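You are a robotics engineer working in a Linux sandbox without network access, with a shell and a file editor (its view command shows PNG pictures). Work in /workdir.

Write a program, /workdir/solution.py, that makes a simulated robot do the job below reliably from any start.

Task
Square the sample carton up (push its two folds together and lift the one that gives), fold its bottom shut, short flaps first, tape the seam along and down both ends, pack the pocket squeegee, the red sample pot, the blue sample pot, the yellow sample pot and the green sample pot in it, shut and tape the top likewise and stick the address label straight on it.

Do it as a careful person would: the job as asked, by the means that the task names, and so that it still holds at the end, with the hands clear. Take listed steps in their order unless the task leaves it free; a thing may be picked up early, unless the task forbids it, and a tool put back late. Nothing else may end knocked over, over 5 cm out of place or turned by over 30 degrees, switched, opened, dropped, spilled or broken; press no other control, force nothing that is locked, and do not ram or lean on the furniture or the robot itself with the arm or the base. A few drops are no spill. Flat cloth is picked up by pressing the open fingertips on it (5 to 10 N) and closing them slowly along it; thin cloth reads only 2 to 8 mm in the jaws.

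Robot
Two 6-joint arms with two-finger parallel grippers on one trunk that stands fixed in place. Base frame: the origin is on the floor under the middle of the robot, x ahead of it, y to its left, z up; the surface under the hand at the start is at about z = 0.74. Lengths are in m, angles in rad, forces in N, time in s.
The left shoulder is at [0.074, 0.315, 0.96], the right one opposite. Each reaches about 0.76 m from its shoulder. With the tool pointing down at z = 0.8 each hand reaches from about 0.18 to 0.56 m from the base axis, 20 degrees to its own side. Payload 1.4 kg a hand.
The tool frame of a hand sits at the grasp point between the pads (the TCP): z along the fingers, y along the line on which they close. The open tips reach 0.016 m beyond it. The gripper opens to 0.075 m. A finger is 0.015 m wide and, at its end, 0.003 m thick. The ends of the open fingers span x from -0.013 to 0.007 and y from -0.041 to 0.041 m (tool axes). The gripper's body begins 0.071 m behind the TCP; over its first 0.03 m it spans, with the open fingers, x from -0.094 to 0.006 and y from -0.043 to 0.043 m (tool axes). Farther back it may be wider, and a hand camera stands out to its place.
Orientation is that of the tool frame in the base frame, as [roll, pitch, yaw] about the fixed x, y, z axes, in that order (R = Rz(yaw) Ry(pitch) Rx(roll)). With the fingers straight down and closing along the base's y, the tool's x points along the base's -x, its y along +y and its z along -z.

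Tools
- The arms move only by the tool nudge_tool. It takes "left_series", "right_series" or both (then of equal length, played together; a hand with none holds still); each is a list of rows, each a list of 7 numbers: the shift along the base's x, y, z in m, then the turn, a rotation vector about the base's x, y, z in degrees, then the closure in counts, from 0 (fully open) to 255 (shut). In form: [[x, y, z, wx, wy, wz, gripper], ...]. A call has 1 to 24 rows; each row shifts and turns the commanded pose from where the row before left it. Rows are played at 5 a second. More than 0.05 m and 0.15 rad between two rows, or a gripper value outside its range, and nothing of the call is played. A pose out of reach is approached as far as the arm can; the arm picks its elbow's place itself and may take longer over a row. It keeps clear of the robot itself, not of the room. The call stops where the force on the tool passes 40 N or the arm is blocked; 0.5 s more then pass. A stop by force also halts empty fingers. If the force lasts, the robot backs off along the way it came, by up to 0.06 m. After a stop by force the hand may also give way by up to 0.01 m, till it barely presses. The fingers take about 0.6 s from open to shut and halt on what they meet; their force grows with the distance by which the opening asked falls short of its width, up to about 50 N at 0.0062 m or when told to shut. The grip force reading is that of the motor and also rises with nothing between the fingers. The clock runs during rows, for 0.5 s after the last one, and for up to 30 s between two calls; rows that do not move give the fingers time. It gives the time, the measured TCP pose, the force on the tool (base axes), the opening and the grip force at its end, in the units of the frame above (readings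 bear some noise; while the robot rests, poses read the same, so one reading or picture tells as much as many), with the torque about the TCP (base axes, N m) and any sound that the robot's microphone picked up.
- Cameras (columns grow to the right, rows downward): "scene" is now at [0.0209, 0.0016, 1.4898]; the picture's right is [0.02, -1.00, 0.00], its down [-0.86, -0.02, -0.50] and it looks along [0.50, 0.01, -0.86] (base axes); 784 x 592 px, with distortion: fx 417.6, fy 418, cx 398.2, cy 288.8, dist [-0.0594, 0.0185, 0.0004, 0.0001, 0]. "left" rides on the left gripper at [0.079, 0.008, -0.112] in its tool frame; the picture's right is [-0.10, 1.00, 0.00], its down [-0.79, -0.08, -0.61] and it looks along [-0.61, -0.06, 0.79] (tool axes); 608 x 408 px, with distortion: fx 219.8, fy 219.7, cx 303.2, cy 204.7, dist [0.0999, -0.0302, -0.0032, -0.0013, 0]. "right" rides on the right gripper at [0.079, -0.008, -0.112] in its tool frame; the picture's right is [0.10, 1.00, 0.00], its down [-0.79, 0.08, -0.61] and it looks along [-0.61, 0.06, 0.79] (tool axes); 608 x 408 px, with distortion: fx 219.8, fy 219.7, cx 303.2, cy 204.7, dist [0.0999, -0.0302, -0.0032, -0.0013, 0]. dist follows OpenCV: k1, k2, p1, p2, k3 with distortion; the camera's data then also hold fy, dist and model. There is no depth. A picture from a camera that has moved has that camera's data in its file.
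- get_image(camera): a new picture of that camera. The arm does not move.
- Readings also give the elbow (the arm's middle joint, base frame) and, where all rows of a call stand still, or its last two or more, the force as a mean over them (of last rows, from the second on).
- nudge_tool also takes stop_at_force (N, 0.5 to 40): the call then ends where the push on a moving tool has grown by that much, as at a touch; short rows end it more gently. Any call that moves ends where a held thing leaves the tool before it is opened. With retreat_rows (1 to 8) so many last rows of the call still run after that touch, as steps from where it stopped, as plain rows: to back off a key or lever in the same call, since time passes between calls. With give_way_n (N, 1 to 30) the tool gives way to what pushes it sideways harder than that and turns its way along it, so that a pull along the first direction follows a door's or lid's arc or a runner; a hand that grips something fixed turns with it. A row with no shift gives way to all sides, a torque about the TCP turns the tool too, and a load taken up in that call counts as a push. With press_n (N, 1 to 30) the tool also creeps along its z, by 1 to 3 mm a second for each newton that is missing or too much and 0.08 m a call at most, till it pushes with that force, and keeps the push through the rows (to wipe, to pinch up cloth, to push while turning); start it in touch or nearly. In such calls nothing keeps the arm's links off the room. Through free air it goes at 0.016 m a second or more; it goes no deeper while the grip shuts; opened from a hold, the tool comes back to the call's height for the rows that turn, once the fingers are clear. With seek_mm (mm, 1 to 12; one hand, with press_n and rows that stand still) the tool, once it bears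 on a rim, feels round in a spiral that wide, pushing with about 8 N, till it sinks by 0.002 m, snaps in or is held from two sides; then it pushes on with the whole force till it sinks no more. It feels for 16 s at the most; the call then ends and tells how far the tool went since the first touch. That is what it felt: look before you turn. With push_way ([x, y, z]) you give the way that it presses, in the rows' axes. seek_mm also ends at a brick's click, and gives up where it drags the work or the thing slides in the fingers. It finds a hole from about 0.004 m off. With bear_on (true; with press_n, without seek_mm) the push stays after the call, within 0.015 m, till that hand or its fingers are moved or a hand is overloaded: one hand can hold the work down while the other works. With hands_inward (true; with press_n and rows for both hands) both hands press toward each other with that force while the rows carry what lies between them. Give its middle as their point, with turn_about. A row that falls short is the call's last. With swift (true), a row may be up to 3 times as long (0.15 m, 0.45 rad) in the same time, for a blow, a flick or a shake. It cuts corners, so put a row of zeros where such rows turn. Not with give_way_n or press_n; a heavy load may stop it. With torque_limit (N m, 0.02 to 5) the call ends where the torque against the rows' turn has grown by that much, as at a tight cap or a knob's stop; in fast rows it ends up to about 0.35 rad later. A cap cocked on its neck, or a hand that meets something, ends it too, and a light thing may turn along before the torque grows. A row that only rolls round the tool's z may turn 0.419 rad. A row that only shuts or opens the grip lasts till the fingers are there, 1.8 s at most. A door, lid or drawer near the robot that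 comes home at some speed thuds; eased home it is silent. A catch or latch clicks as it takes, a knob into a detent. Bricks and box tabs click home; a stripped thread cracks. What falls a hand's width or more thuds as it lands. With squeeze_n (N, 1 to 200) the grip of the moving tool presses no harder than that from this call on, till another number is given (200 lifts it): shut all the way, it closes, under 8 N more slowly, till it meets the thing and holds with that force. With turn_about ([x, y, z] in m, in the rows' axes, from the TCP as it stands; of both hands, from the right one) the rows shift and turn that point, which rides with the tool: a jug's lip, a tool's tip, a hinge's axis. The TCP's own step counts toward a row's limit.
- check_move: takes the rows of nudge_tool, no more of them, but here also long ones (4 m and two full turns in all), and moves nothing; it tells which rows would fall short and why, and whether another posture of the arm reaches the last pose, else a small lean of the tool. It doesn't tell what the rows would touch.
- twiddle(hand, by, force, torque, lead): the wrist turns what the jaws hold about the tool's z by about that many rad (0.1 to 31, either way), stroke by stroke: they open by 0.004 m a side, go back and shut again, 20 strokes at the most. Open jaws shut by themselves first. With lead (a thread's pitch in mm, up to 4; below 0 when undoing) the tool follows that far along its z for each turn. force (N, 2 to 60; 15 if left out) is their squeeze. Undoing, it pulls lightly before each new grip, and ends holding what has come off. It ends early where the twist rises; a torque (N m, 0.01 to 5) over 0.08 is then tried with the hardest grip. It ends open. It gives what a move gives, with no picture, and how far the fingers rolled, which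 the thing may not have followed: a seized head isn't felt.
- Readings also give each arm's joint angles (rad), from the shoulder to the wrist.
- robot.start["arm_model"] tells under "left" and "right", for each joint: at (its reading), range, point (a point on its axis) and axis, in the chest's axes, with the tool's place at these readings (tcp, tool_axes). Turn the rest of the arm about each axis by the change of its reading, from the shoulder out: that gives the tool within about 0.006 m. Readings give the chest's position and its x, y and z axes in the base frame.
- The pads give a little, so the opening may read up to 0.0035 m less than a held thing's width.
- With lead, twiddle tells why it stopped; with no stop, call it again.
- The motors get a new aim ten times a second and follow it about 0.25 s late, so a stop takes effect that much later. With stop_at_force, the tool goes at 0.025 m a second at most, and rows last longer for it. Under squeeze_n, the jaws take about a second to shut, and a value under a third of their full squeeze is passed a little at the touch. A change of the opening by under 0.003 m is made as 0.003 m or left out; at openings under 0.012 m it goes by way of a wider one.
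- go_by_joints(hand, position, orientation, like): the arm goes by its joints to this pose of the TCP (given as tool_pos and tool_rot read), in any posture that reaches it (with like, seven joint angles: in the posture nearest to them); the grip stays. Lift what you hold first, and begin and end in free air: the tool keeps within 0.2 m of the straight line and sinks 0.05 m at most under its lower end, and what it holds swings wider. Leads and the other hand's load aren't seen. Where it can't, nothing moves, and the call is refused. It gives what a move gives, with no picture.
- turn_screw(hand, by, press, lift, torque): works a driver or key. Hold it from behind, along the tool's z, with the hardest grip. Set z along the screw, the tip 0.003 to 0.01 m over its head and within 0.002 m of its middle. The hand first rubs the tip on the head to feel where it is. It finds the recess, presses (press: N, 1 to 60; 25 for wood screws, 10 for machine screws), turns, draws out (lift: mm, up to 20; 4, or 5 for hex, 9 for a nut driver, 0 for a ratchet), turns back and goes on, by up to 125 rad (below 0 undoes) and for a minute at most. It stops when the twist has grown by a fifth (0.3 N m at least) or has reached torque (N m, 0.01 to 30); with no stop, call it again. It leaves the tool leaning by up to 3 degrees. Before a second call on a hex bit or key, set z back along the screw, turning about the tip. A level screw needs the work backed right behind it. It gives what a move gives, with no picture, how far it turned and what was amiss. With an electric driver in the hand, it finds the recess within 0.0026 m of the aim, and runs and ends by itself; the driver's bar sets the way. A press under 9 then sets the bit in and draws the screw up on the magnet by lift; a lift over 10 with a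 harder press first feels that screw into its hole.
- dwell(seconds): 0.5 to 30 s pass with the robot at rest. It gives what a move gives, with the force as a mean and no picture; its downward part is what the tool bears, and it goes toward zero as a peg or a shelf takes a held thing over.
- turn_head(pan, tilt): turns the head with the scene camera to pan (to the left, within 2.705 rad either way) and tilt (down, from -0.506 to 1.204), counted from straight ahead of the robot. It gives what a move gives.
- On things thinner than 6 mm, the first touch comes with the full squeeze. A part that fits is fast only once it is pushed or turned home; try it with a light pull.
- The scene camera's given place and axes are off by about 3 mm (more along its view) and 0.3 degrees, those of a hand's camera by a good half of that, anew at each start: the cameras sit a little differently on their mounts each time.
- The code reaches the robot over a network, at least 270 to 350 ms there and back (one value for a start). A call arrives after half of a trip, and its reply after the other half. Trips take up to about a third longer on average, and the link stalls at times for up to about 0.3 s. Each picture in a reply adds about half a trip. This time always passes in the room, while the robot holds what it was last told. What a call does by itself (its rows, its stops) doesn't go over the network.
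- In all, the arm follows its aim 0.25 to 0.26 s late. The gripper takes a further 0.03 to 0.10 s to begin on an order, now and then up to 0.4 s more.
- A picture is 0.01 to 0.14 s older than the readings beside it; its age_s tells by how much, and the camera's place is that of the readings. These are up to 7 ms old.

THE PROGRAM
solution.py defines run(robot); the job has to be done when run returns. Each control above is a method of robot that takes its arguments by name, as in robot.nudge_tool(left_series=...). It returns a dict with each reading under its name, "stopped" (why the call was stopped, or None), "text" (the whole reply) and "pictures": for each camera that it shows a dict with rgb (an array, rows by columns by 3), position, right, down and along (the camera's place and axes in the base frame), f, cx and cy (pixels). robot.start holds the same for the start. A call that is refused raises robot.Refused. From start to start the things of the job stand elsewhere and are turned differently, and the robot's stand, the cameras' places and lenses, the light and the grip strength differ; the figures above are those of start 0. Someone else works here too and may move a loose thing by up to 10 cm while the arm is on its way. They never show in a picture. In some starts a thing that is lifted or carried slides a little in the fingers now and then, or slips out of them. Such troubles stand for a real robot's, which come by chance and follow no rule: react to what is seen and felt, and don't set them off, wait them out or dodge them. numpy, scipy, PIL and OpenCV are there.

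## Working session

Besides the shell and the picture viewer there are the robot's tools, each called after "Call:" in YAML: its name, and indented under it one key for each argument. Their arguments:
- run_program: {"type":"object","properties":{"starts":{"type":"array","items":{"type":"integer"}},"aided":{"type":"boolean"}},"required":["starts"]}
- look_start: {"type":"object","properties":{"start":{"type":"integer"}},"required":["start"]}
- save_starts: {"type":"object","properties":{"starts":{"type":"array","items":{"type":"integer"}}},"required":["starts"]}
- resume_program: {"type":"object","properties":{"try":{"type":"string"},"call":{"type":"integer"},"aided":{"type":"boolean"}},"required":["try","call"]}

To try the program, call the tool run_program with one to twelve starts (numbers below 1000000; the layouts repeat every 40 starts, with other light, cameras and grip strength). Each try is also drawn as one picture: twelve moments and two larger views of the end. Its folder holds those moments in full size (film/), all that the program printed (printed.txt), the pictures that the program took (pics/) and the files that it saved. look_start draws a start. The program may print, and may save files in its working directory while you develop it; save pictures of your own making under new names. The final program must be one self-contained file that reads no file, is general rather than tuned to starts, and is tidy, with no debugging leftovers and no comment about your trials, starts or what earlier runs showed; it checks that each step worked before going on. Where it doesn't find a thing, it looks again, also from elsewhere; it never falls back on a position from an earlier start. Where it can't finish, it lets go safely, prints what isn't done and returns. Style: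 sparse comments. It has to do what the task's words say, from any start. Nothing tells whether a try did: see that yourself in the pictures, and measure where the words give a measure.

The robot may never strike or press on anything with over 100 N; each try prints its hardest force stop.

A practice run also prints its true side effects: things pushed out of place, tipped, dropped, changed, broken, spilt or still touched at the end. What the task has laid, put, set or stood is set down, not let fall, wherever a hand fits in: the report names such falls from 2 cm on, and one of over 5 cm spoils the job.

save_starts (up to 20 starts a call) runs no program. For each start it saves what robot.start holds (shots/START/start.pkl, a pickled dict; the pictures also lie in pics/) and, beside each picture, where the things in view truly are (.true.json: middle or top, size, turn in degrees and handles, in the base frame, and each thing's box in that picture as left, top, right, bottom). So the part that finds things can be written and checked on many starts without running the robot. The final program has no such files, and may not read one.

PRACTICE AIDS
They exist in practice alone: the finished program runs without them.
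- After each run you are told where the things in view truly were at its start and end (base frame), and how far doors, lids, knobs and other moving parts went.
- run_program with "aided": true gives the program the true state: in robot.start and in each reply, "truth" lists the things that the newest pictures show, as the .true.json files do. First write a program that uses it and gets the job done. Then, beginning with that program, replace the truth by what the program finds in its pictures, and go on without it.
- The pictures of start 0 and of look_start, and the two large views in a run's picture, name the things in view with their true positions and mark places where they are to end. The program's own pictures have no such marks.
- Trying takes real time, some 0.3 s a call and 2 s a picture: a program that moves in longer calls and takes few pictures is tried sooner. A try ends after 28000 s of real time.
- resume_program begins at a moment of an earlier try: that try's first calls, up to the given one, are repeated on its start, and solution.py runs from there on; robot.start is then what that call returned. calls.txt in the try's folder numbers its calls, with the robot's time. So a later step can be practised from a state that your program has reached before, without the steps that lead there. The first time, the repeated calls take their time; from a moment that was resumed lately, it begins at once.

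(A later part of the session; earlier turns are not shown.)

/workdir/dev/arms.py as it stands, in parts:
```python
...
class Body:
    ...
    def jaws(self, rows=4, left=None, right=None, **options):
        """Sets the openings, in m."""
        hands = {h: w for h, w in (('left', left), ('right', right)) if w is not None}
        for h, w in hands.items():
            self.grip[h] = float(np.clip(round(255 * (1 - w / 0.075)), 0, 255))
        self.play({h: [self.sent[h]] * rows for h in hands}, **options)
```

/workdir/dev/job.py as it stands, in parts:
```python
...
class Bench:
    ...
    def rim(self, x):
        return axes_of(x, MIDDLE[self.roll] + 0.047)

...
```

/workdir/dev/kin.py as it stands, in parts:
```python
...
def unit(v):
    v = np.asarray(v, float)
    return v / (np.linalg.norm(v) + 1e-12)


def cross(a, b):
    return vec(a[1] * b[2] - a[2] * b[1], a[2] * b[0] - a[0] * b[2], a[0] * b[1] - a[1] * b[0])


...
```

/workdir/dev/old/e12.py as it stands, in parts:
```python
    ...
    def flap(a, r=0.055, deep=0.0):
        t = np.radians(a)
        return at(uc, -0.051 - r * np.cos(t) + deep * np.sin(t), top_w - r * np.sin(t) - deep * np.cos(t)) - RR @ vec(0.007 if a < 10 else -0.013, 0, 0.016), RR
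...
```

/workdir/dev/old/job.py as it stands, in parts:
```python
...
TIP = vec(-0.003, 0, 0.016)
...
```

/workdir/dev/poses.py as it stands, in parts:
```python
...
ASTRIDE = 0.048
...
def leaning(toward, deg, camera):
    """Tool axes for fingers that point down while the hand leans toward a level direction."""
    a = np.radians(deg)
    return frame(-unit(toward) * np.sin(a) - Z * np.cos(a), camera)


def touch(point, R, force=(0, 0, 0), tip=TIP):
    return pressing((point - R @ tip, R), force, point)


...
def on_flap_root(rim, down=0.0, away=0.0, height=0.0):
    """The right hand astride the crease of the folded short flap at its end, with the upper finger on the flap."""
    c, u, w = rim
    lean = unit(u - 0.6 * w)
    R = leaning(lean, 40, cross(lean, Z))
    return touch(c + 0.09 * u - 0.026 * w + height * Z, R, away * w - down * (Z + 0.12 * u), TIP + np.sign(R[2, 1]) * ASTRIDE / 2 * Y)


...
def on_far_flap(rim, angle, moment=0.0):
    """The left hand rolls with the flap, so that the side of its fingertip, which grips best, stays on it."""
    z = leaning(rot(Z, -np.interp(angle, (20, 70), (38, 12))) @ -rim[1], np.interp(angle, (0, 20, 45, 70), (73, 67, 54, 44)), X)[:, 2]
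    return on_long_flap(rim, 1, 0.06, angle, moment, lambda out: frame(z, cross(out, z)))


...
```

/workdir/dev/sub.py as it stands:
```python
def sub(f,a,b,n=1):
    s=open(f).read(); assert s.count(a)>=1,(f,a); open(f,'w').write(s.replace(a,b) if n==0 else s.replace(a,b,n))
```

```bash
cd /workdir/dev; cat poses.py; cat lg.sh tr.sh
```

```text
FORWARD = {0: 0.126, 90: 0.0785, 180: 0.0528}
ASTRIDE = 0.048
ROLLER, ROLLER_RADIUS = vec(0.139, -0.049, 0), 0.012
WALL, PAD_EDGE = HALF_L + 0.002 + ROLLER_RADIUS, vec(0.007, 0, 0.016)
HUB, GUN_HEIGHT = vec(0.036, 0.009, 0), 0.029
GRIP_AT, GRIP = vec(-0.055, -0.017, -0.006), rot(Y, -15) @ DOWN @ rot(Z, 180)
GUN_BEADS = np.r_[beads((-0.143, -0.017, 0), (-0.03, -0.017, 0), 0.016, 7), [(0.128, -0.04, 0, 0.027), (0.09, -0.02, 0, 0.027)],
                  np.c_[HUB + ring_edges(0.03)[:, 0], np.full(8, 0.029)]]
RIM = Shape([((s * 0.083, 0, 0.006), (0.003, 0.125, 0.006)) for s in (-1, 1)] + [((0, s * 0.123, 0.006), (0.085, 0.003, 0.006)) for s in (-1, 1)])
FULL_TRAY = Shape([((0, 0, -0.1), (0.086, 0.126, 0.112))])
BERTH = Shape([((0, 0.026, 0.037), (0.062, 0.061, 0.039)), ((0, 0, 0.075), (0.044, 0.063, 0.006))])
WELL = Shape([((s * 0.1245, 0, 0.09), (0.02, 0.115, 0.09)) for s in (-1, 1)] + [((0, s * 0.0945, 0.09), (0.145, 0.02, 0.09)) for s in (-1, 1)])
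POT_BEADS = np.c_[np.concatenate([ring_edges(0.024).reshape(-1, 3)[::3] + z * Z for z in (0.007, 0.043)]), np.full(32, 0.003)]
SQUEEGEE_BEADS = np.concatenate([beads((-0.042, y, z), (0.042, y, z), 0.003, 7) for y in (-0.024, 0, 0.024) for z in (0.007, 0.023)])


def held_by(pose, balls):
    """Balls in the axes of a tool."""
    return np.c_[(balls[:, :3] - pose[0]) @ pose[1], balls[:, 3]]


def outline(roll, x):
    """Balls spread over the carton's walls and flaps."""
    grid = np.array([(a, b, 0) for a in np.linspace(-1, 1, 6) for b in (-1, 1)])
    points = np.concatenate([middle + grid * half @ R.T for middle, R, half, _ in Carton(roll).blocks(x)])
    return np.c_[points, np.full(len(points), 0.003)]


def axes_of(x, height=0.0):
    """The carton's middle at a height over the table, its long axis (to the right) and its short one (away)."""
    o, C = standing_at(x)
    return o + height * Z, C[:, 0], C[:, 1]


def leaning(toward, deg, camera):
    """Tool axes for fingers that point down while the hand leans toward a level direction."""
    a = np.radians(deg)
    return frame(-unit(toward) * np.sin(a) - Z * np.cos(a), camera)


def touch(point, R, force=(0, 0, 0), tip=TIP):
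    return pressing((point - R @ tip, R), force, point)


def homeward(h, point):
    return vec(0.06 - point[0], 0.3 * SIDE[h] - point[1], 0)


def dragging(x, force=0.0, height=0.0):
    """Both closed hands on the flat carton, leaning sideways, where the fingertips grip best."""
    o, u, _ = axes_of(x, 0.012 + height)
    points = {h: o - 0.1 * SIDE[h] * u for h in SIDE}
    return {h: touch(p, leaning(homeward(h, p), np.interp(np.linalg.norm(homeward(h, p)), (0.25, 0.65), (15, 48)), SIDE[h] * cross(homeward(h, p), Z)), -force * Z)
            for h, p in points.items()}


def tube(x, along, across, height):
    """A point given from the middle of the wall on which the carton lies."""
    o, u, w = axes_of(x, height)
    return o + (along - 0.075 * np.cos(np.radians(x[3]))) * u + across * w


def backstop(x, lean, height=-0.003, gap=0.0):
    """The closed left hand on the table against the left fold."""
    _, u, w = axes_of(x)
    return touch(tube(x, -0.107 - gap, -0.015, height), leaning(-u, lean, -w))


def scooping(x, along, height, opening, slope=40):
    """The right hand's lower fingertip at the flat carton's right fold."""
    _, u, w = axes_of(x)
    R = leaning(u, 90 - slope, -w)
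    return touch(tube(x, along, -0.032, height), R, tip=TIP - np.sign(R[2, 1]) * (opening / 2 + 0.003) * Y)


def squeezing(x, length):
    """The lifted right fold between the open fingers, at that distance from the left fold."""
    along, height = vec(-0.105, 0) + length * rot(Z, 20)[:2, 0] - 0.087 * rot(Z, 35)[:2, 0]
    return scooping(x, along, height, 0.075, 35)


def shearing(x, angle, force=0.0, gap=0.0):
    """Upright closed fingers that push the right fold toward the left one, with the walls at that angle."""
    _, u, w = axes_of(x)
    a = np.radians(angle)
    fold = tube(x, 0.105 + 0.152 * np.cos(a), -0.025, 0.004 + 0.152 * np.sin(a))
    inward = unit(tube(x, -0.105, -0.025, 0) - fold)
    point = fold - gap * inward
    return pressing((point + 0.009 * u - min(0.016, fold[2] - TABLE - 0.02) * Z, frame(-Z, -w)), force * inward, point)


def on_tube(x, angle, down=0.0, over=0.0, height=0.0):
    """The closed right hand on the upper wall, pushing down the side walls, which stand at that angle, and across them."""
    _, u, w = axes_of(x)
    up = rot(w, -angle) @ u
    return touch(tube(x, 0.065, -0.01, 0.005 + height) + 0.152 * up, leaning(u, 38, -w), over * cross(up, w) - down * up)


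def clamp(x, height, pitch, force=0.0, gap=0.0, weight=0.0):
    """Both closed hands on the middles of the end walls, with one pitch or a pitch each."""
    c, u, w = axes_of(x, height)
    return {h: touch(c - SIDE[h] * (HALF_L + gap) * u, rot(u, a) @ leaning(-SIDE[h] * u, 42, -w), force * SIDE[h] * u + weight / 2 * Z)
            for h, a in zip(SIDE, np.broadcast_to(pitch, 2))}


def on_short_flap(h, rim, angle, moment=0.0):
    c, u, w = rim
    n, a = -SIDE[h] * u, np.radians(angle)
    out, lever = n * np.cos(a) + Z * np.sin(a), np.interp(angle, (80, 135), (0.06, 0.042))
    point = c + HALF_L * n + lever * (Z * np.cos(a) - n * np.sin(a)) + 0.003 * out - 0.032 * w
    return touch(point, leaning(n, np.interp(angle, (0, 90, 135), (35, 28, 16)), -w), -moment / lever * out)


def inside_short_flap(h, rim, angle, moment=0.0):
    c, u, w = rim
    n, a = -SIDE[h] * u, np.radians(angle)
    out = n * np.cos(a) + Z * np.sin(a)
    point = c + HALF_L * n + 0.055 * (Z * np.cos(a) - n * np.sin(a)) - 0.006 * out - 0.01 * w
    return touch(point, rot(u, 15) @ leaning(n, np.interp(angle, (-55, 0), (25, 0)), -w), moment / 0.055 * out)


def on_flap_root(rim, down=0.0, away=0.0, height=0.0):
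    """The right hand astride the crease of the folded short flap at its end, with the upper finger on the flap."""
    c, u, w = rim
    lean = unit(u - 0.6 * w)
    R = leaning(lean, 40, cross(lean, Z))
    return touch(c + 0.09 * u - 0.026 * w + height * Z, R, away * w - down * (Z + 0.12 * u), TIP + np.sign(R[2, 1]) * ASTRIDE / 2 * Y)


def on_long_flap(rim, side, along, angle, moment, R, pull=0.0):
    """A fingertip on the far (1) or the near (-1) long flap. R makes the tool's axes from the way out of the flap."""
    c, u, w = rim
    n, a = side * w, np.radians(angle)
    out, up = n * np.cos(a) + Z * np.sin(a), Z * np.cos(a) - n * np.sin(a)
    point = c + 0.004 * Z + along * u + HALF_W * n + 0.058 * up + 0.003 * out
    return touch(point, R(out), -moment / 0.058 * (out + 0.3 * np.cos(a) * up) - pull * n, vec(-0.003, 0, 0.017))


def on_near_flap(rim, angle, moment=0.0):
    return on_long_flap(rim, -1, 0.03, angle, moment, lambda out: leaning(-rim[2], np.interp(angle, (30, 88), (20, 30)), -rim[1]))


def on_far_flap(rim, angle, moment=0.0):
    """The left hand rolls with the flap, so that the side of its fingertip, which grips best, stays on it."""
    z = leaning(rot(Z, -np.interp(angle, (20, 70), (38, 12))) @ -rim[1], np.interp(angle, (0, 20, 45, 70), (73, 67, 54, 44)), X)[:, 2]
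    return on_long_flap(rim, 1, 0.06, angle, moment, lambda out: frame(z, cross(out, z)))


def holding_far_flap(rim, angle, moment=0.0, pull=0.0):
    """The left hand turned so that the near flap can pass it."""
    R = leaning(rot(Z, -np.interp(angle, (45, 88), (28, 16))) @ -rim[1], np.interp(angle, (45, 88), (55, 47)), -rim[2])
    return on_long_flap(rim, 1, 0.0, angle, moment, lambda out: R, pull)


def on_seam(top, force=0.0, height=0.0):
    """The open left hand with a finger on each long flap."""
    c, u, _ = top
    return touch(c - 0.04 * u + height * Z, leaning(-u, 45, -u), -force * Z, PAD_EDGE)


def on_corner(top, force=0.0, height=0.0):
    c, u, w = top
    return touch(c - 0.07 * u + 0.054 * w + height * Z, leaning(w - u, 58, rot(Z, 187) @ u), -force * Z, vec(0.004, 0, 0.016))


def rolling(top, along, height, lean, force=(0, 0, 0)):
    """The gun nose down with its roller there, to lay tape from the right end to the left."""
    c, u, w = top
    point, G = c + along * u + height * Z, rot(w, -lean) @ np.column_stack([-Z, u, -w])
    return pressing((point + G @ (GRIP_AT - ROLLER), G @ GRIP), force, point)


def roller_of(pose):
    return pose[0] + pose[1] @ GRIP.T @ (ROLLER - GRIP_AT)


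def on_handle(x, turn=0.0, grip=GRIP):
    o, G = standing_at(x)
    return o + G @ GRIP_AT + GUN_HEIGHT * Z, rot(Z, turn) @ G @ grip


def pinching(point, along, dip, turn):
    """The right hand on the near end of a label that runs that way."""
    across = cross(Z, along)
    return touch(point, rot(across, dip) @ rot(Z, turn) @ frame(along, across))


def laying(middle, along, height, turn):
    """The hand with the label, whose far end lies in its place."""
    return pinching(middle + (0.057 - np.sqrt(0.1 ** 2 - min(height, 0.064) ** 2)) * along + height * Z, along, 25, turn)


def on_label(h, middle, u, along, force=0.0, height=0.0):
    n = -SIDE[h] * u
    return touch(middle + along * n + height * Z, leaning(n, 45, n), -force * Z, PAD_EDGE)
#!/bin/bash
# lg.sh run_start first_step last_step : compact log
awk -v a=$2 -v b=${3:-$2} '/^== [0-9]/{s=$2+0} s>=a&&s<=b' /workdir/runs/$1/log.txt | sed 's/see_carton/see/; s/ real [0-9]*//; s/ b[wb]=9[0-9]//g; s/ [Flr]b=\(89\|90\|91\)//g; s/\[ */[/g; s/  */ /g; s/ nudge_tool//; s/ hand out of reach, approached as far as the arm can//' | cut -c1-${W:-150}
#!/bin/bash
# tr.sh first last [run] : trace lines
R=$(ls -d /workdir/runs/$3* | tail -1); awk -v a=$1 -v b=$2 '{n=substr($1,2)+0} n>=a&&n<=b' $R/trace.txt | grep -v "turn_head" | cut -d' ' -f1,4- | sed 's/<[a-z_<]*//; s/\[ */[/g; s/  */ /g' | cut -c1-170
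```

```bash
cd /workdir/dev; cat arms.py
```

```text
class Trouble(Exception):
    """A step that could not be done."""


class Halted(Trouble):
    """A move that the robot cut short."""


def pressing(pose, force=(0, 0, 0), point=None):
    """A pose together with the force that the hand is to exert there at a point."""
    p, R = pose[:2]
    force = np.asarray(force, float)
    return p, R, np.r_[force, cross((p if point is None else point) - p, force)]


def blend(a, b, t):
    return a[0] + t * (b[0] - a[0]), expm(t * logm(b[1] @ a[1].T)) @ a[1], a[2] + t * (b[2] - a[2])


def shifted(pose, d):
    return (pose[0] + d, *pose[1:])


class Calibration:
    """How an arm truly stands: joint zeros, shift and turn of its foot, shift and turn of its camera."""
    SIGMA = np.r_[np.radians([0.6, 0.6, 1.0, 4.0, 3.0, 1.0]), [0.012] * 3, np.radians([0.4, 0.7, 0.3]),
                  [0.0017] * 3, np.radians([0.2] * 3)]

    def __init__(self, hand, x=None):
        self.hand = hand
        self.x = np.zeros(18) if x is None else x
        self.foot = vec(0.06, 0.3 * SIDE[hand], 0.92)
        self.tilt = expm(self.x[9:12])

    def true(self, p, R):
        p, R = chain(self.hand, ik(self.hand, p, R)[0] + self.x[:6])[:2]
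        return self.foot + self.tilt @ (p - self.foot) + self.x[6:9], self.tilt @ R

    def joints(self, p, R):
        q, margin = ik(self.hand, self.foot + self.tilt.T @ (p - self.x[6:9] - self.foot), self.tilt.T @ R)
        q = q - self.x[:6]
        return q, min(np.min(q - Q_MIN), np.min(Q_MAX - q), margin)

    def read(self, p, R):
        return chain(self.hand, self.joints(p, R)[0])[:2]

    def camera(self, reading, place, axes):
        p, R = self.true(*reading)
        to_true = R @ reading[1].T
        return p + to_true @ (place - reading[0]) + R @ self.x[12:15], R @ expm(self.x[15:18]) @ R.T @ to_true @ axes


class Body:
    """The two arms and the cameras, in true coordinates. Forces are made by bending the soft joints."""
    STIFFNESS = vec(80, 80, 70, 10, 11, 10)

    def __init__(self, robot):
        self.robot = robot
        self.last = robot.start
        self.cal = {h: Calibration(h) for h in SIDE}
        self.grip = {h: 0.0 for h in SIDE}
        self.load = {h: (0.0, np.zeros(3)) for h in SIDE}
        self.head, self.heard = np.zeros(6), ''
        self.sent, self.goal, self.trim, self.astray = {}, {}, {}, set()
        for h in SIDE:
            self.rebase(h, self.reading(h))

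    def rebase(self, h, sent):
        self.sent[h], self.goal[h], self.trim[h] = sent, pressing(self.pose(h)), np.zeros(6)

    def anchor(self, h):
        """Makes the robot's commanded pose known again; for a hand in free air."""
        p, R = self.reading(h)
        try:
            self.call('go_by_joints', hand=h, position=list(p), orientation=list(Rotation.from_matrix(R).as_euler('xyz')),
                      like=self.last[h + '_joint angles'])
        except self.robot.Refused:
            return
        self.rebase(h, (p, R))
        self.astray.discard(h)

    def call(self, name, **args):
        reply = getattr(self.robot, name)(**args)
        if 'left_tool_pos' in reply:
            self.last = reply
        self.heard += ' '.join(line for line in reply['text'].split('\n') if 'heard' in line)
        return reply

    def reading(self, h):
        return np.array(self.last[h + '_tool_pos']), Rotation.from_euler('xyz', self.last[h + '_tool_rot']).as_matrix()

    def pose(self, h):
        return self.cal[h].true(*self.reading(h))

    def aim(self, h):
        return self.goal[h][:2]

    def width(self, h):
        return self.last[h + '_gripper_width']

    def opening(self, h):
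        return max(self.width(h) * (self.grip[h] == 255), 0.075 * (1 - self.grip[h] / 255))

    def margin(self, h, pose):
        """How far, in rad, the joints stay from their limits, also when they are bent for a push."""
        q, margin = self.cal[h].joints(*pose[:2])
        if len(pose) > 2 and pose[2].any():
            q = q + self.bend(h, q, pose[2])
            margin = min(margin, np.min(q - Q_MIN) + 0.04, np.min(Q_MAX - q) + 0.04)
        return margin

    def look(self, camera='scene'):
        view = View(self.call('get_image', camera=camera)['pictures'][camera])
        view.name = camera
        view.given = view.p, view.R
        view.hands = {h: (*self.pose(h), self.width(h)) for h in SIDE}
        if camera == 'scene':
            view.p, view.R = view.p + view.R @ self.head[:3], view.R @ expm(self.head[3:])
        else:
            view.reading = self.reading(camera)
            view.p, view.R = self.cal[camera].camera(view.reading, *view.given)
        return view

    def bend(self, h, q, push):
        p, R, points, axes = chain(h, q)
        weight, centre = self.load[h]
        force, moment = push[:3] + weight * Z, push[3:] + cross(R @ centre, weight * Z)
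        return (axes * (np.cross(p - points, force) + moment)).sum(1) / self.STIFFNESS

    def command(self, h, pose):
        """The pose to ask for, so that the arm gets to this one under its load and its push."""
        q = self.cal[h].joints(*pose[:2])[0]
        q = q + self.bend(h, q, pose[2]) + self.trim[h]
        return chain(h, np.clip(q, Q_MIN + vec(0.06, 0.06, 0.27, 0.06, 0.06, 0.06), Q_MAX - 0.06))[:2]

    def move(self, left=None, right=None, step=0.04, turn=0.12, rest=0, **options):
        """Takes each hand through its poses; lists of equal length are played in step."""
        ways = {h: w if isinstance(w, list) else [w] for h, w in (('left', left), ('right', right)) if w is not None}
        legs = max(len(w) for w in ways.values())
        ways = {h: [self.goal[h]] + [s if len(s) > 2 else pressing(s) for s in w + [w[-1]] * (legs - len(w))]
                for h, w in ways.items()}
        stations = {h: [] for h in ways}
        for i in range(legs):
            n = 1
            for h, w in ways.items():
                (p0, R0), (p1, R1) = (stations[h] or [self.sent[h]])[-1], self.command(h, w[i + 1])
                n = max(n, int(np.ceil(max(np.linalg.norm(p1 - p0) / step, np.linalg.norm(logm(R1 @ R0.T)) / turn) - 0.01)))
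            for h, w in ways.items():
                stations[h] += [self.command(h, blend(w[i], w[i + 1], (k + 1) / n)) for k in range(n)]
        for h, w in ways.items():
            stations[h] += [stations[h][-1]] * rest
            self.goal[h] = w[-1]
        self.play(stations, **options)

    def through(self, stations, **options):
        self.move(**{h: [s[h] for s in stations] for h in stations[0]}, **options)

    def wait(self, seconds):
        count = int(np.ceil(seconds / 30))
        for _ in range(count):
            self.call('dwell', seconds=max(0.5, seconds / count))

    def rows(self, h, way):
        """The rows that lead through commanded poses, and the pose after each."""
        rows, poses, (p, R) = [], [], self.sent[h]
        for p1, R1 in way:
            d, w = p1 - p, logm(R1 @ R.T)
            cut = min(1.0, 0.049 / (np.linalg.norm(d) + 1e-9), 0.148 / (np.linalg.norm(w) + 1e-9))
            rows.append([round(float(v), 6) for v in (*(d * cut), *np.degrees(w * cut), self.grip[h])])
            p, R = p + d * cut, expm(w * cut) @ R
            poses.append((p, R))
        return rows, poses

    def play(self, stations, **options):
        done, lost, total = 0, 0.0, len(next(iter(stations.values())))
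        size = int(np.ceil(total / np.ceil(total / 24)))
        while done < total:
            parts = {h: self.rows(h, way[done:done + size]) for h, way in stations.items()}
            reply = self.call('nudge_tool', **{h + '_series': rows for h, (rows, _) in parts.items()}, **options)
            short = re.findall(r'(\w+) hand out of reach.*?\(row (\d+).*?short by ([\d.]+) m and ([\d.]+) rad', reply['text'])
            count = min([size, total - done] + [int(row) for _, row, _, _ in short])
            done += count
            lost += sum(float(shift) + 0.1 * float(turn) + 0.001 for _, _, shift, turn in short)
            self.sent.update({h: poses[count - 1] for h, (_, poses) in parts.items()})
            strayed = list(stations) if reply['stopped'] else [h for h, *_ in short]
            self.astray.update(SIDE if reply['stopped'] else strayed)
            if reply['stopped'] or lost > 0.013:
                for h in stations:
                    self.rebase(h, self.reading(h) if h in strayed else self.sent[h])
                raise Halted('an arm was stopped' if reply['stopped'] else 'a pose is out of reach')

    def settle(self, *hands, tries=2, within=0.0015):
        """Trims the command until the readings meet the goal; for hands that touch nothing."""
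        for _ in range(tries):
            off = {}
            for h in hands:
                (p, R), (p1, R1) = self.aim(h), self.pose(h)
                if np.linalg.norm(p - p1) > within or np.linalg.norm(logm(R @ R1.T)) > 10 * within:
                    error = self.cal[h].joints(p, R)[0] - self.cal[h].joints(p1, R1)[0]
                    self.trim[h] = self.trim[h] + np.clip(error, -0.5 / self.STIFFNESS - 0.01, 0.5 / self.STIFFNESS + 0.01)
                    off[h] = self.goal[h]
            if not off:
                return
            self.move(**off)

    def correct(self, h, limit, yielding):
        """Bends the joints further by what they lag; a yielding hand may lag along its push."""
        (p, R, push), now = self.goal[h], self.pose(h)
        if yielding and np.linalg.norm(push[:3]) > 0.1:
            n = unit(push[:3])
            lever = np.cross(push[:3], push[3:]) / (push[:3] @ push[:3])
            p = p + n * (n @ (now[0] + now[1] @ R.T @ lever - p - lever))
        q = self.cal[h].joints(p, R)[0]
        trim = self.trim[h] + 0.8 * (q - self.cal[h].joints(*now)[0])
        self.trim[h] = trim * min(1.0, limit / (np.linalg.norm(self.extra(h, trim)) + 1e-9))

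    def extra(self, h, trim=None):
        """The force at the TCP that a trim of the joints amounts to."""
        p, _, points, axes = chain(h, self.cal[h].joints(*self.aim(h))[0])
        weight = 1 / np.sqrt(self.STIFFNESS)
        torque = self.STIFFNESS * (self.trim[h] if trim is None else trim)
        return np.linalg.lstsq(np.cross(axes, p - points) * weight[:, None], torque * weight, rcond=None)[0]

    def follow(self, poses, limit=15, yielding=(), **options):
        """Goes through poses (by hand) one at a time and makes up for the lag after each."""
        for pose in poses:
            self.move(**pose, **options)
            for h in pose:
                self.correct(h, limit, h in yielding)

    def relax(self, *hands):
        for h in hands:
            self.trim[h] = np.zeros(6)

    def let_up(self, *hands):
        """Takes the push off the hands where they stand."""
        self.relax(*hands)
        self.move(**{h: self.pose(h) for h in hands}, step=0.012)

    def jaws(self, rows=4, left=None, right=None, **options):
        """Sets the openings, in m."""
        hands = {h: w for h, w in (('left', left), ('right', right)) if w is not None}
        for h, w in hands.items():
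            self.grip[h] = float(np.clip(round(255 * (1 - w / 0.075)), 0, 255))
        self.play({h: [self.sent[h]] * rows for h in hands}, **options)
```

```bash
cd /workdir/dev; ./tr.sh 226 247 068_start12 | sed 's/| l [^|]*//' | cut -c1-100; echo; ./tr.sh 251 269 068_start1 | sed 's/| l [^|]*//' | cut -c1-100; for s in 5 2 33 13 1 12 25; do echo -- $s; W=130 ./lg.sh 068_start$s 4 | grep "see \|look" | head -7; done
```

```text
#226 descend t=557 | r [431 -224 928] lag [0 0 -2] 0d F [-5 2 0] w48 
#227 descend t=558 | r [431 -225 928] lag [0 -1 -2] 0d F [-4 0 -1] w48 
#228 fold_far t=560 | r [432 -226 911] lag [1 -2 1] 1d F [2 -2 4] w48 
#229 fold_far t=562 | r [432 -227 903] lag [1 -3 -7] 1d F [2 0 6] w48 
#230 fold_far t=563 | r [429 -225 897] lag [-2 -1 -13] 1d F [-2 -1 11] w48 
#231 crease t=565 | r [430 -223 896] lag [-1 1 -13] 0d F [5 -2 13] w48 
#232 crease t=566 | r [431 -223 896] lag [0 1 -14] 0d F [-3 -1 11] w48 
#233 crease t=568 | r [432 -218 893] lag [1 6 -17] 1d F [-3 -1 10] w48 
#234 crease t=569 | r [433 -217 891] lag [2 7 -18] 1d F [-5 -1 9] w48 
#235 crease t=570 | r [433 -217 891] lag [2 7 -19] 1d F [-5 0 9] w48 
#236 crease t=571 | r [433 -218 891] lag [2 6 -19] 1d F [-10 0 8] w48 
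#237 crease t=572 | r [432 -218 891] lag [1 7 -19] 1d F [-4 -1 9] w48 
#238 crease t=574 | r [431 -217 891] lag [0 7 -19] 1d F [-8 1 10] w48 
#239 crease t=575 | r [431 -219 891] lag [0 5 -19] 1d F [-5 0 9] w48 
#240 crease t=576 | r [430 -219 891] lag [-1 5 -19] 1d F [-2 -1 11] w48 
#241 crease t=578 | r [429 -220 891] lag [-2 4 -19] 1d F [-7 0 10] w48 
#242 crease t=579 | r [429 -220 891] lag [-2 4 -19] 1d F [-2 0 10] w48 
#243 crease t=580 | r [429 -221 891] lag [-2 3 -19] 1d F [0 0 11] w48 
#245 fold_far t=589 | r [429 -221 891] lag [-2 4 -19] 1d F [1 0 10] w48 
#246 fold_far t=593 | r [429 -220 891] lag [-2 4 -19] 1d F [1 1 12] w48 
#247 fold_far t=595 | r [429 -216 896] lag [-1 4 5] 1d F [1 -1 1] w48 

#251 slide t=528 | r [308 -287 766] lag [-2 0 -2] 0d F [1 -1 1] w0 
#252 slide t=529 | r [308 -288 765] lag [-2 -1 -2] 0d F [-2 0 4] w0 
#253 slide t=530 | r [308 -288 766] lag [1 0 0] 0d F [-1 0 1] w0 
#254 rise t=532 | r [307 -288 833] lag [-1 0 -2] 0d F [0 0 -1] w0 
#255 park t=536 
#256 park t=541 
#258 slide t=543 
#259 begin t=549 | r [323 -286 861] lag [2 2 -2] 0d F [2 0 0] w0 
#261 descend t=552 | r [325 -285 782] lag [4 2 0] 0d F [0 -1 2] w0 
#262 descend t=553 | r [319 -287 780] lag [-2 0 -2] 1d F [1 0 -1] w0 
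#263 descend t=554 | r [321 -287 783] lag [0 0 0] 0d F [1 0 -1] w0 
#264 slide t=556 | r [310 -289 766] lag [-11 -1 -2] 2d F [-1 0 4] w0 
#265 slide t=557 | r [306 -288 766] lag [-4 -1 -2] 1d F [2 0 -1] w0 
#266 slide t=558 | r [305 -288 766] lag [-4 -1 -2] 1d F [-3 -2 2] w0 
#267 slide t=559 | r [306 -288 765] lag [-4 -1 -2] 1d F [-2 -1 5] w0 
#268 slide t=560 | r [307 -288 765] lag [-3 -1 -2] 1d F [0 1 5] w0 
#269 slide t=562 | r [307 -289 765] lag [0 -1 0] 1d F [-1 0 5] w0 
-- 5
 #220 see [409 -87 -49.9 90.7 0 88 0 88] 0.62 | T
 #243 look [394 -134 889] -30.7 bb=54 bt=2 Ft=13 lw=87 rb=152 rw=87
 #251 see [435 -108 -62.0 90.7 -2 88 33 88] 0.63 | T rb=94
 #265 see [411 -85 -49.7 90.7 -2 88 33 88] 0.61 | T rb=94
 #290 look [365 -116 866] 40.0 bt=-5 bw=88 Fb=14 Ft=2 lw=92 rb=94
 #295 see [359 -120 -53.5 90.7 15 88 54 88] 0.66 | T bb=53 Fb=14 rb=94
 #309 see [412 -85 -50.9 90.7 15 88 54 88] 0.69 | T Fb=14 rb=94
-- 2
 #196 see [431 -131 -51.0 91.1 0 88 0 88] 0.78 | T
 #217 see [469 -152 -72.6 91.1 -3 88 5 88] 0.77 | T
 #231 see [430 -133 -52.1 91.1 -3 88 5 88] 0.78 | T
 #254 look [414 -164 888] 53.7 bb=58 Ft=5 rb=149 rw=87
 #263 see [455 -145 -63.7 91.1 -3 88 22 88] 0.70 | T rb=93
 #277 see [430 -130 -52.0 91.1 -3 88 22 88] 0.71 | T rb=93
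 #298 look [438 -150 881] 36.5 bb=70 Ft=3 lw=87 rb=142
-- 33
 #229 see [395 -87 -54.6 90.1 0 88 0 88] 0.66 | T rb=92
 #252 look [383 -118 887] 46.3 bb=58 Ft=6 rb=148
 #260 see [401 -102 -63.5 90.1 -0 88 33 88] 0.63 | T rb=93
 #274 see [395 -86 -52.6 90.1 -0 88 33 88] 0.65 | T rb=93
 #300 look [396 -84 864] 38.7 bt=19 Fb=75 lw=88
 #305 see [391 -85 -49.9 90.1 50 88 53 88] 0.71 | T Fb=45 rb=93
-- 13
 #464 see [400 -157 -54.0 90.4 0 88 0 88] 0.71 | T
 #488 look [396 -164 867] 35.5 bt=-2 Ft=3 rb=130
 #497 see [403 -160 -57.9 90.4 -1 88 53 88] 0.69 | T bb=53 rb=94
 #511 see [399 -157 -53.4 90.4 -1 88 53 88] 0.69 | T bb=53
 #536 look [397 -162 866] 34.9 Fb=87 lw=88
 #541 see [395 -161 -52.6 90.4 60 88 52 88] 0.71 | T bb=53 Fb=52 Ft=2
-- 1
 #244 see [406 -127 -54.7 88.9 0 88 0 88] 0.61 | T
 #267 look [381 -178 891] 56.9 bb=54 Ft=7 lb=92 rb=152 rw=87
 #275 see [415 -149 -57.5 88.9 1 88 30 88] 0.67 | T bb=30 rb=95
 #290 see [403 -124 -53.5 88.9 1 88 30 88] 0.68 | T rb=95
 #308 look [402 -156 888] 42.9 bb=55 Ft=8 rb=150
 #316 see [405 -155 -55.4 88.9 -0 88 29 88] 0.69 | T bb=31 rb=95
 #331 see [402 -125 -53.3 88.9 -0 88 29 88] 0.67 | T rb=95
-- 12
 #220 see [398 -108 -53.2 91.5 0 88 0 88] 0.70 | T rb=92
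 #244 look [393 -114 868] 38.7 bb=88 bt=-2 Ft=4 rb=131
 #253 see [404 -111 -56.8 91.5 1 88 51 88] 0.72 | T rb=93
 #268 see [401 -106 -54.2 91.5 1 88 51 88] 0.72 | T rb=92
 #294 look [398 -112 866] 34.9 Fb=87 lw=87
 #299 see [398 -117 -51.7 91.5 67 88 53 88] 0.72 | T Fb=52 rb=92
-- 25
 #188 see [398 -156 -53.5 91.1 0 88 0 88] 0.77 | T
 #209 see [452 -143 -65.6 91.1 -3 88 3 88] 0.74 | T
 #223 see [398 -155 -53.3 91.1 -3 88 3 88] 0.73 | T
 #246 look [376 -206 888] 52.9 bb=54 Ft=16 rb=150 rt=2 rw=87
 #254 see [422 -181 -65.3 91.1 -1 88 32 88] 0.74 | T bb=30 Ft=5 rb=94
 #267 see [395 -157 -53.7 91.1 -1 88 32 88] 0.71 | T Ft=5 rb=94
 #286 look [396 -186 882] 39.2 bb=61 Ft=11 lw=87 rb=145
```

```bash
cd /workdir/dev; ls ../runs/067_start2 | head -30 | tr '\n' ' '; grep -n -A7 "^def on_flap_root" ../runs/067_start2/solution.py; grep -n -A18 "def fold_far" ../runs/067_start2/solution.py; for s in 16 5 2 8; do echo -- $s; W=130 ./lg.sh 067_start$s 4 | grep "see \|look" | head -4;  W=130 ./lg.sh 067_start$s 14 | grep "see \|look" | head -4; done
```

```text
calls.txt film film.png log.txt pics printed.txt solution.py state_0.pkl state_1.pkl state_10.pkl state_11.pkl state_12.pkl state_13.pkl state_14.pkl state_15.pkl state_16.pkl state_17.pkl state_2.pkl state_3.pkl state_4.pkl state_5.pkl state_6.pkl state_7.pkl state_8.pkl state_9.pkl trace.txt v 1267:def on_flap_root(rim, down=0.0, away=0.0, height=0.0):
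1268-    """The right hand on the folded short flap at its end, near the crease."""
1269-    c, u, w = rim
1270-    lean = unit(u - 0.6 * w)
1271-    return touch(c + 0.086 * u - 0.028 * w + height * Z, leaning(lean, 40, cross(lean, Z)), away * w - down * Z)
1272-
1273-
1274-def on_long_flap(rim, side, along, angle, moment, R, pull=0.0):
1786:    def fold_far(self):
1787-        """The right hand keeps the carton in place and its short flap down."""
1788-        body = self.body
1789-        x = self.begin(lambda x: {'left': on_far_flap(self.rim(x), x[6] - 22), 'right': on_flap_root(self.rim(x), height=0.02)}, 0.07, self.folding_room, TAPING)
1790-        rim = self.rim(x)
1791-        body.follow([{'right': on_flap_root(rim, down)} for down in (2, 9, 16)], limit=4, yielding=['right'], step=0.008)
1792-        self.crease('left', x[6], lambda a, moment, push: {'left': on_far_flap(rim, a, moment), 'right': on_flap_root(rim, 16, push)})
1793-        self.look()
1794-        body.wait(8)
1795-        body.relax('left')
1796-        body.move(left=[on_far_flap(rim, a, max(0, a - 55) / 90) for a in (88, 78, 68, 58, 48, 30)], step=0.012)
1797-        body.let_up('right')
1798-        self.expect(long=(x[4], 48))
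1799-
1800-    def fold_near(self):
1801-        """The left hand keeps the carton in place and the far flap down."""
1802-        body = self.body
1803-        x = self.begin(lambda x: {'left': holding_far_flap(self.rim(x), x[6] - 16), 'right': on_near_flap(self.rim(x), x[4] - 22)}, 0.05, self.folding_room, TAPING)
1804-        rim = self.rim(x)
-- 16
 #234 see [426 -131 -53.1 90.2 0 88 0 88] 0.73 | T
 #257 look [425 -134 866] 36.6 bb=87 lw=87 rb=123
 #263 see [423 -132 -50.9 90.2 1 88 51 88] 0.71 | T rb=94
 #290 look [420 -136 866] 38.1 bt=4 Fb=88 Ft=-2 lw=88
 #637 see [428 -51 -50.8 90.2 0 88 0 88] 0.65 | T 
 #658 look [428 -53 792] -53.6 Ft=86 lt=92 lw=88 rt=121 rw=88
 #664 see [427 -53 -51.9 90.2 3 88 50 88] 0.77 | T 
 #691 look [428 -53 792] -53.6 bt=90 Ft=90 lt=92 lw=88 rt=90 rw=88
-- 5
 #252 see [413 -82 -47.8 91.3 0 88 0 88] 0.66 | T
 #266 see [414 -80 -49.5 91.3 0 88 0 88] 0.63 | T
 #288 look [414 -81 867] 39.5 bt=2 lw=87 rb=121
 #294 see [412 -82 -48.1 91.3 1 88 51 88] 0.68 | T rb=94
-- 2
 #214 see [396 -125 -53.7 90.6 0 88 0 88] 0.80 | T rb=92
 #237 look [373 -164 883] 49.5 bb=51 Ft=16 lb=92 rb=128 rw=87
 #243 see [398 -159 -49.3 90.6 0 88 25 88] 0.85 | T Ft=5 lb=92 rb=94
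 #256 see [395 -148 -50.3 90.6 0 88 25 88] 0.87 | T Ft=5 lb=92 rb=92
 #828 see [398 -119 -55.7 90.6 0 88 0 88] 0.76 | T [396 -117 792] -143.2 rt=78 rw=88
 #850 look [396 -117 792] -55.5 Ft=85 lt=92 lw=88 rt=121 rw=88
 #856 see [395 -118 -55.1 90.6 1 88 51 88] 0.79 | T [396 -117 792] -143.2 rt=85 rw=88
 #883 look [396 -117 792] -55.5 bt=86 Ft=90 lt=92 lw=88 rt=90 rw=88
-- 8
 #228 see [437 -74 -48.7 90.3 0 88 0 88] 0.65 | T 
 #249 look [434 -77 866] 40.5 bb=88 lw=87 rb=123
 #255 see [433 -76 -47.9 90.3 2 88 50 88] 0.66 | T 
 #282 look [436 -76 866] 40.2 lw=88
 #887 see [437 -132 -54.0 90.3 0 88 0 88] 0.64 | T [434 -134 792] -144.5 rt=78 rw=87
 #899 see [435 -132 -54.0 90.3 0 88 0 88] 0.65 | T [432 -134 792] -145.1 rt=78 rw=87
 #911 see [436 -132 -53.7 90.3 0 88 0 88] 0.67 | T [433 -134 792] -144.8 rt=78 rw=87
 #933 look [433 -135 792] -57.2 Ft=87 lt=91 lw=87 rt=122 rw=87
```

```bash
cd /workdir/dev; cat ov.py; python3 ov.py 068_start1 267 308; cp ../pics/b.png ../pics/b1.png; python3 ov.py 068_start12 244
```

```text
from dv import *
# ov.py run n... : crops round the carton with the expected model
from f2 import draw
ims=[]
for n in sys.argv[2:]:
    v=lv(sys.argv[1],int(n)); r,x=v.things['carton']
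    im=draw(v,Carton(r),x,2,130,100) if v.name=='scene' else cv2.resize(v.rgb[::-1,::-1,::-1],(520,349),interpolation=cv2.INTER_AREA)
    cv2.putText(im,n,(3,14),0,0.5,(0,255,255),1); ims.append(im)
sheet('b',ims,min(3,len(ims)))
```

View /workdir/pics/b1.png

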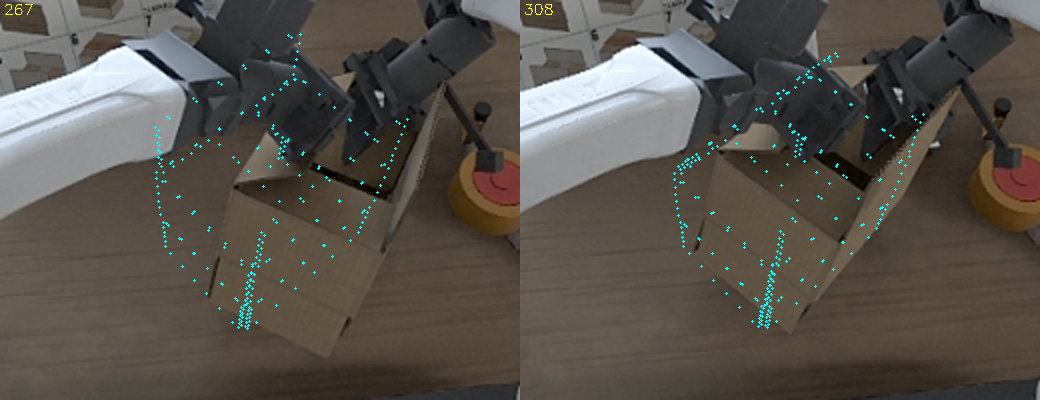

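```bash
cd /workdir/dev; ./tr.sh 219 236 067_start2 | cut -c1-140; echo; ./tr.sh 239 256 067_start16 | cut -c1-140
```

```text
#219 descend t=577 | l [510 -97 969] lag [-1 -1 -4] 0d F [11 -5 0] w0 | r [421 -220 944] lag [-1 1 -1] 0d F [2 0 0] w0 
#220 descend t=578 | l [510 -95 969] lag [-1 1 -3] 1d F [-2 1 -2] w0 | r [422 -221 945] lag [0 0 0] 0d F [5 0 0] w0 
#221 fold_far t=580 | l [510 -95 969] lag [-1 1 -3] 1d F [-2 0 -1] w0 | r [424 -222 925] lag [2 -1 0] 1d F [5 -2 3] w0 
#222 fold_far t=581 | l [510 -95 969] lag [-1 1 -3] 1d F [0 0 -1] w0 | r [422 -224 913] lag [-1 -2 -12] 2d F [-1 1 2] w0 
#223 fold_far t=583 | l [510 -95 969] lag [-1 1 -3] 1d F [-2 0 -1] w0 | r [426 -236 894] lag [4 -14 -31] 5d F [-5 -1 12] w0 
#224 crease t=584 | l [501 -103 976] lag [0 1 0] 0d F [6 -3 1] w0 | r [426 -231 893] lag [4 -9 -32] 4d F [1 -1 8] w0 
#225 crease t=586 | l [491 -109 974] lag [-5 0 -3] 2d F [5 0 1] w0 | r [428 -227 892] lag [6 -6 -34] 3d F [-4 -1 6] w0 
#226 crease t=587 | l [484 -113 971] lag [-7 0 -6] 2d F [-1 5 0] w0 | r [430 -225 892] lag [8 -4 -34] 3d F [-8 -1 7] w0 
#227 crease t=588 | l [475 -117 965] lag [-10 0 -13] 3d F [4 3 1] w0 | r [434 -223 892] lag [12 -2 -33] 3d F [0 -5 8] w0 
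#228 crease t=590 | l [476 -118 965] lag [-3 4 -11] 2d F [10 -1 3] w0 | r [436 -223 892] lag [13 -2 -33] 4d F [0 -3 6] w0 
#229 crease t=591 | l [473 -121 965] lag [1 6 -9] 2d F [11 -1 3] w0 | r [437 -224 892] lag [15 -2 -33] 4d F [0 -3 7] w0 
#230 crease t=593 | l [466 -125 965] lag [0 6 -6] 2d F [6 2 4] w0 | r [436 -224 892] lag [14 -2 -34] 4d F [0 -1 7] w0 
#231 crease t=594 | l [461 -134 967] lag [2 2 0] 1d F [4 3 4] w0 | r [434 -224 892] lag [12 -3 -33] 4d F [3 -2 7] w0 
#232 crease t=595 | l [458 -140 966] lag [4 1 4] 1d F [1 5 4] w0 | r [434 -224 892] lag [12 -3 -33] 4d F [2 -2 8] w0 
#233 crease t=596 | l [454 -145 966] lag [4 0 10] 2d F [4 1 7] w0 | r [433 -224 892] lag [11 -3 -33] 3d F [-2 0 6] w0 
#234 crease t=598 | l [447 -152 966] lag [1 -4 18] 2d F [4 2 11] w0 | r [428 -223 892] lag [6 -2 -33] 2d F [-1 -1 6] w0 
#235 crease t=599 | l [444 -161 970] lag [-1 -12 29] 5d F [0 1 15] w0 | r [423 -223 895] lag [0 -2 -30] 1d F [4 -1 8] w0 
#236 crease t=600 | l [438 -161 968] lag [-6 -11 34] 5d F [-3 2 20] w0 | r [418 -220 897] lag [-5 2 -28] 2d F [0 1 8] w0 

#239 descend t=580 | l [542 -100 971] lag [1 1 -1] 0d F [-11 5 -1] w0 | r [454 -227 946] lag [0 0 1] 0d F [7 -3 1] w0 
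#240 descend t=581 | l [541 -103 978] lag [-1 -1 6] 1d F [1 0 0] w0 | r [454 -227 946] lag [1 0 0] 0d F [0 0 -1] w0 
#241 fold_far t=583 | l [541 -102 978] lag [0 -1 5] 1d F [1 0 1] w0 | r [455 -229 926] lag [1 -2 1] 1d F [-7 2 2] w0 
#242 fold_far t=584 | l [541 -102 978] lag [0 -1 5] 1d F [2 0 0] w0 | r [454 -228 917] lag [1 -1 -8] 1d F [0 -1 8] w0 
#243 fold_far t=586 | l [541 -102 978] lag [0 -1 5] 1d F [2 0 0] w0 | r [455 -228 916] lag [1 -1 -10] 1d F [3 -1 16] w0 
#244 crease t=588 | l [529 -110 975] lag [-3 -1 -1] 1d F [-2 -1 -1] w0 | r [455 -228 915] lag [1 -1 -10] 1d F [1 -1 16] w0 
#245 crease t=589 | l [518 -115 975] lag [-7 -1 -2] 1d F [-2 4 0] w0 | r [456 -226 915] lag [3 1 -10] 1d F [-7 -1 13] w0 
#246 crease t=590 | l [516 -118 975] lag [-5 -1 -3] 1d F [6 2 1] w0 | r [457 -226 916] lag [3 1 -9] 1d F [3 -4 15] w0 
#247 crease t=592 | l [513 -122 972] lag [-2 0 -5] 1d F [8 1 3] w0 | r [457 -226 916] lag [3 1 -10] 1d F [-8 -3 14] w0 
#248 crease t=593 | l [512 -124 973] lag [2 3 -4] 1d F [12 0 4] w0 | r [457 -225 916] lag [3 1 -10] 1d F [-4 -4 14] w0 
#249 crease t=594 | l [505 -128 971] lag [3 3 -3] 1d F [9 2 4] w0 | r [457 -226 916] lag [3 1 -10] 1d F [-3 -4 15] w0 
#250 crease t=596 | l [496 -135 967] lag [0 1 -5] 1d F [10 -3 5] w0 | r [456 -226 916] lag [3 1 -10] 1d F [0 -3 14] w0 
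#251 crease t=597 | l [490 -140 963] lag [0 1 -5] 1d F [6 0 5] w0 | r [456 -226 915] lag [3 1 -10] 1d F [-4 -1 14] w0 
#252 crease t=598 | l [486 -144 959] lag [2 2 -3] 1d F [6 0 6] w0 | r [456 -226 916] lag [3 1 -10] 1d F [2 -2 16] w0 
#253 crease t=599 | l [483 -147 955] lag [3 3 -1] 0d F [3 1 4] w0 | r [456 -226 915] lag [2 1 -10] 1d F [-4 -1 14] w0 
#254 crease t=601 | l [480 -149 952] lag [3 3 4] 1d F [1 3 3] w0 | r [455 -226 916] lag [2 0 -10] 1d F [2 -2 15] w0 
#255 crease t=602 | l [476 -153 939] lag [1 1 -2] 1d F [3 0 5] w0 | r [455 -227 915] lag [2 0 -10] 1d F [2 -2 16] w0 
#256 crease t=603 | l [476 -154 933] lag [1 1 -1] 0d F [0 4 5] w0 | r [455 -227 915] lag [1 0 -10] 1d F [-2 -2 15] w0 
```

```bash
cd /workdir/dev; cat > /tmp/e.py <<'EOF'
from sub import sub
sub('poses.py','ASTRIDE = 0.048\n','')
sub('poses.py','''    """The right hand astride the crease of the folded short flap at its end, with the upper finger on the flap."""
    c, u, w = rim
    lean = unit(u - 0.6 * w)
    R = leaning(lean, 40, cross(lean, Z))
    return touch(c + 0.09 * u - 0.026 * w + height * Z, R, away * w - down * (Z + 0.12 * u), TIP + np.sign(R[2, 1]) * ASTRIDE / 2 * Y)
''','''    """The right hand on the folded short flap at its end, near the crease, where the flap gives least."""
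    c, u, w = rim
    lean = unit(u - 0.6 * w)
    return touch(c + 0.091 * u - 0.028 * w + (height - 0.0004 * down) * Z, leaning(lean, 40, cross(lean, Z)), away * w - down * Z)
''')
sub('job.py','''        body = self.body

        def station(x):
            body.jaws(left=0, right=ASTRIDE, rows=1)
            return {'left': on_far_flap(self.rim(x), x[6] - 22), 'right': on_flap_root(self.rim(x), height=0.02)}
''','''        body = self.body

        def station(x):
            return {'left': on_far_flap(self.rim(x), x[6] - 22), 'right': on_flap_root(self.rim(x), height=0.02)}
''')
EOF
PYTHONPATH=. python3 /tmp/e.py
W=170 ./lg.sh 068_start33 7 13 | grep -v "grip\|search\|hover" | head -40; ./tr.sh 660 667 068_start33
```

```text
== 7 open its top call 457 t=1093
 arranged [408 33 -89.6] need 21 stand 50 clamp 34
 #469 see [406 32 -90.8 88.2 0 -27 0 -25] 0.81 | T lt=-25 lw=87
== 8 pack the squeegee call 469 t=1124
 arranged [406 32 -90.8] need 13 stand 71 clamp 36
 #495 see [405 32 -91.2 88.2 0 -27 0 -25] 0.81 | T lt=-25 lw=87
 put_in True {'s': '[-15 -5 757.0 3.0 11]'}
== 9 pack the red pot call 496 t=1183
 arranged [405 32 -91.2] need 14 stand 70 clamp 37
 #526 see [405 32 -91.0 88.2 0 -27 0 -25] 0.83 | T lt=-25 lw=87
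 put_in True {'s': '[-58 -4 758.0 0.0 5]', 'r': '[6 42 766.0 5.0 0]'}
== 10 pack the blue pot call 527 t=1243
 arranged [405 32 -91.0] need 14 stand 70 clamp 37
 #557 see [404 32 -90.9 88.2 0 -27 0 -25] 0.83 | T lt=-25 lw=87
 put_in True {'s': '[-59 -3 758.0 0.0 3]', 'r': '[6 43 766.0 5.0 0]', 'b': '[11 -36 767.0 5.0 -0]'}
== 11 pack the yellow pot call 558 t=1300
 arranged [404 32 -90.9] need 14 stand 70 clamp 37
 #585 see [405 32 -91.0 88.2 0 -27 0 -25] 0.82 | T lt=-25 lw=87
 put_in True {'s': '[-59 -3 758.0 0.0 4]', 'r': '[6 42 766.0 5.0 0]', 'b': '[12 -37 767.0 5.0 -0]', 'y': '[76 43 768.0 0.0 -0]'}
== 12 pack the green pot call 586 t=1355
 arranged [405 32 -91.0] need 13 stand 71 clamp 37
 #617 see [405 32 -90.7 88.2 0 -27 0 -25] 0.82 | T lt=-25 lw=87
 put_in True {'s': '[-59 -3 758.0 0.0 4]', 'r': '[7 42 766.0 5.0 0]', 'b': '[12 -37 767.0 5.0 -0]', 'y': '[78 46 768.0 0.0 -0]', 'g': '[74 -26 768.0 0.0 -0]'}
== 13 fold the short top flaps call 618 t=1411
 arranged [405 32 -90.7] need 60 stand 48 clamp 36
 #627 look [405 32 792] -91.6 bt=6 lt=2 lw=87 rt=2 rw=87
 #632 see [348 30 -86.2 88.2 0 -6 0 -6] 0.83 | T lt=-5 lw=87
 arranged [348 30 -86.2] need 68 stand 20 clamp 23
 #641 look [347 30 792] -87.0 bt=5 lt=2 lw=87 rt=2 rw=87
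 #646 see [285 21 -83.8 88.2 0 14 0 13] 0.80 | T lt=-5 lw=87 rt=-6
 #658 see [363 -40 -90.7 88.2 0 14 0 13] 0.74 | T rt=-6 rw=87
 arranged [363 -40 -90.7] need 67 stand 27 clamp 22
 #665 ['stopped in row 11 (right hand): the force on the tool passed its limit at 60 N (the readings are from after the stop); the commanded pose is now the m']
 ** #665 TROUBLE an arm was stopped play<move<through<fold_short<attempt
 #671 see [361 -37 -90.9 88.2 0 -5 0 -8] 0.82 | T rt=-6 rw=88
 arranged [361 -37 -90.9] need 68 stand 26 clamp 24
 #678 ['stopped in row 9 (left hand): the force on the tool passed its limit at 52 N (the readings are from after the stop); the commanded pose is now the mea']
 ** #678 TROUBLE an arm was stopped play<move<through<fold_short<attempt
 #684 see [361 -36 -91.3 88.2 0 -5 0 -7] 0.81 | T rt=-6 rw=88
 arranged [361 -36 -91.3] need 69 stand 26 clamp 26
#661 descend t=1572 | l [331 95 911] lag [2 2 1] 0d F [4 -1 1] w0 | r [327 -175 913] lag [1 -4 2] 0d F [1 -1 1] w0 
#662 descend t=1573 | l [330 94 910] lag [1 1 -1] 0d F [0 0 1] w0 | r [325 -171 910] lag [-1 0 -1] 0d F [4 -2 1] w0 
#663 descend t=1574 | l [329 92 910] lag [0 0 0] 0d F [1 -1 0] w0 | r [325 -171 910] lag [-1 -1 -1] 0d F [-1 0 1] w0 
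#664 fold_short t=1578 | l [318 71 854] lag [-11 31 27] 4d F [0 14 5] w0 | r [324 -150 866] lag [-3 -42 31] 3d F [3 -15 5] w0 
#665 fold_short t=1580 | l [316 80 850] lag [-13 39 23] 5d F [5 -2 3] w0 | r [318 -156 848] lag [-8 -48 13] 7d F [1 -1 0] w0 
#666 let_go t=1582 | l [316 80 850] lag [0 0 0] 0d F [2 2 2] w0 | r [319 -155 848] lag [0 1 0] 0d F [1 -1 2] w0 
#667 rise t=1583 | l [317 80 923] lag [1 0 -7] 0d F [3 -2 -2] w0 | r [319 -155 921] lag [0 1 -7] 0d F [-2 -1 -2] w0 
```

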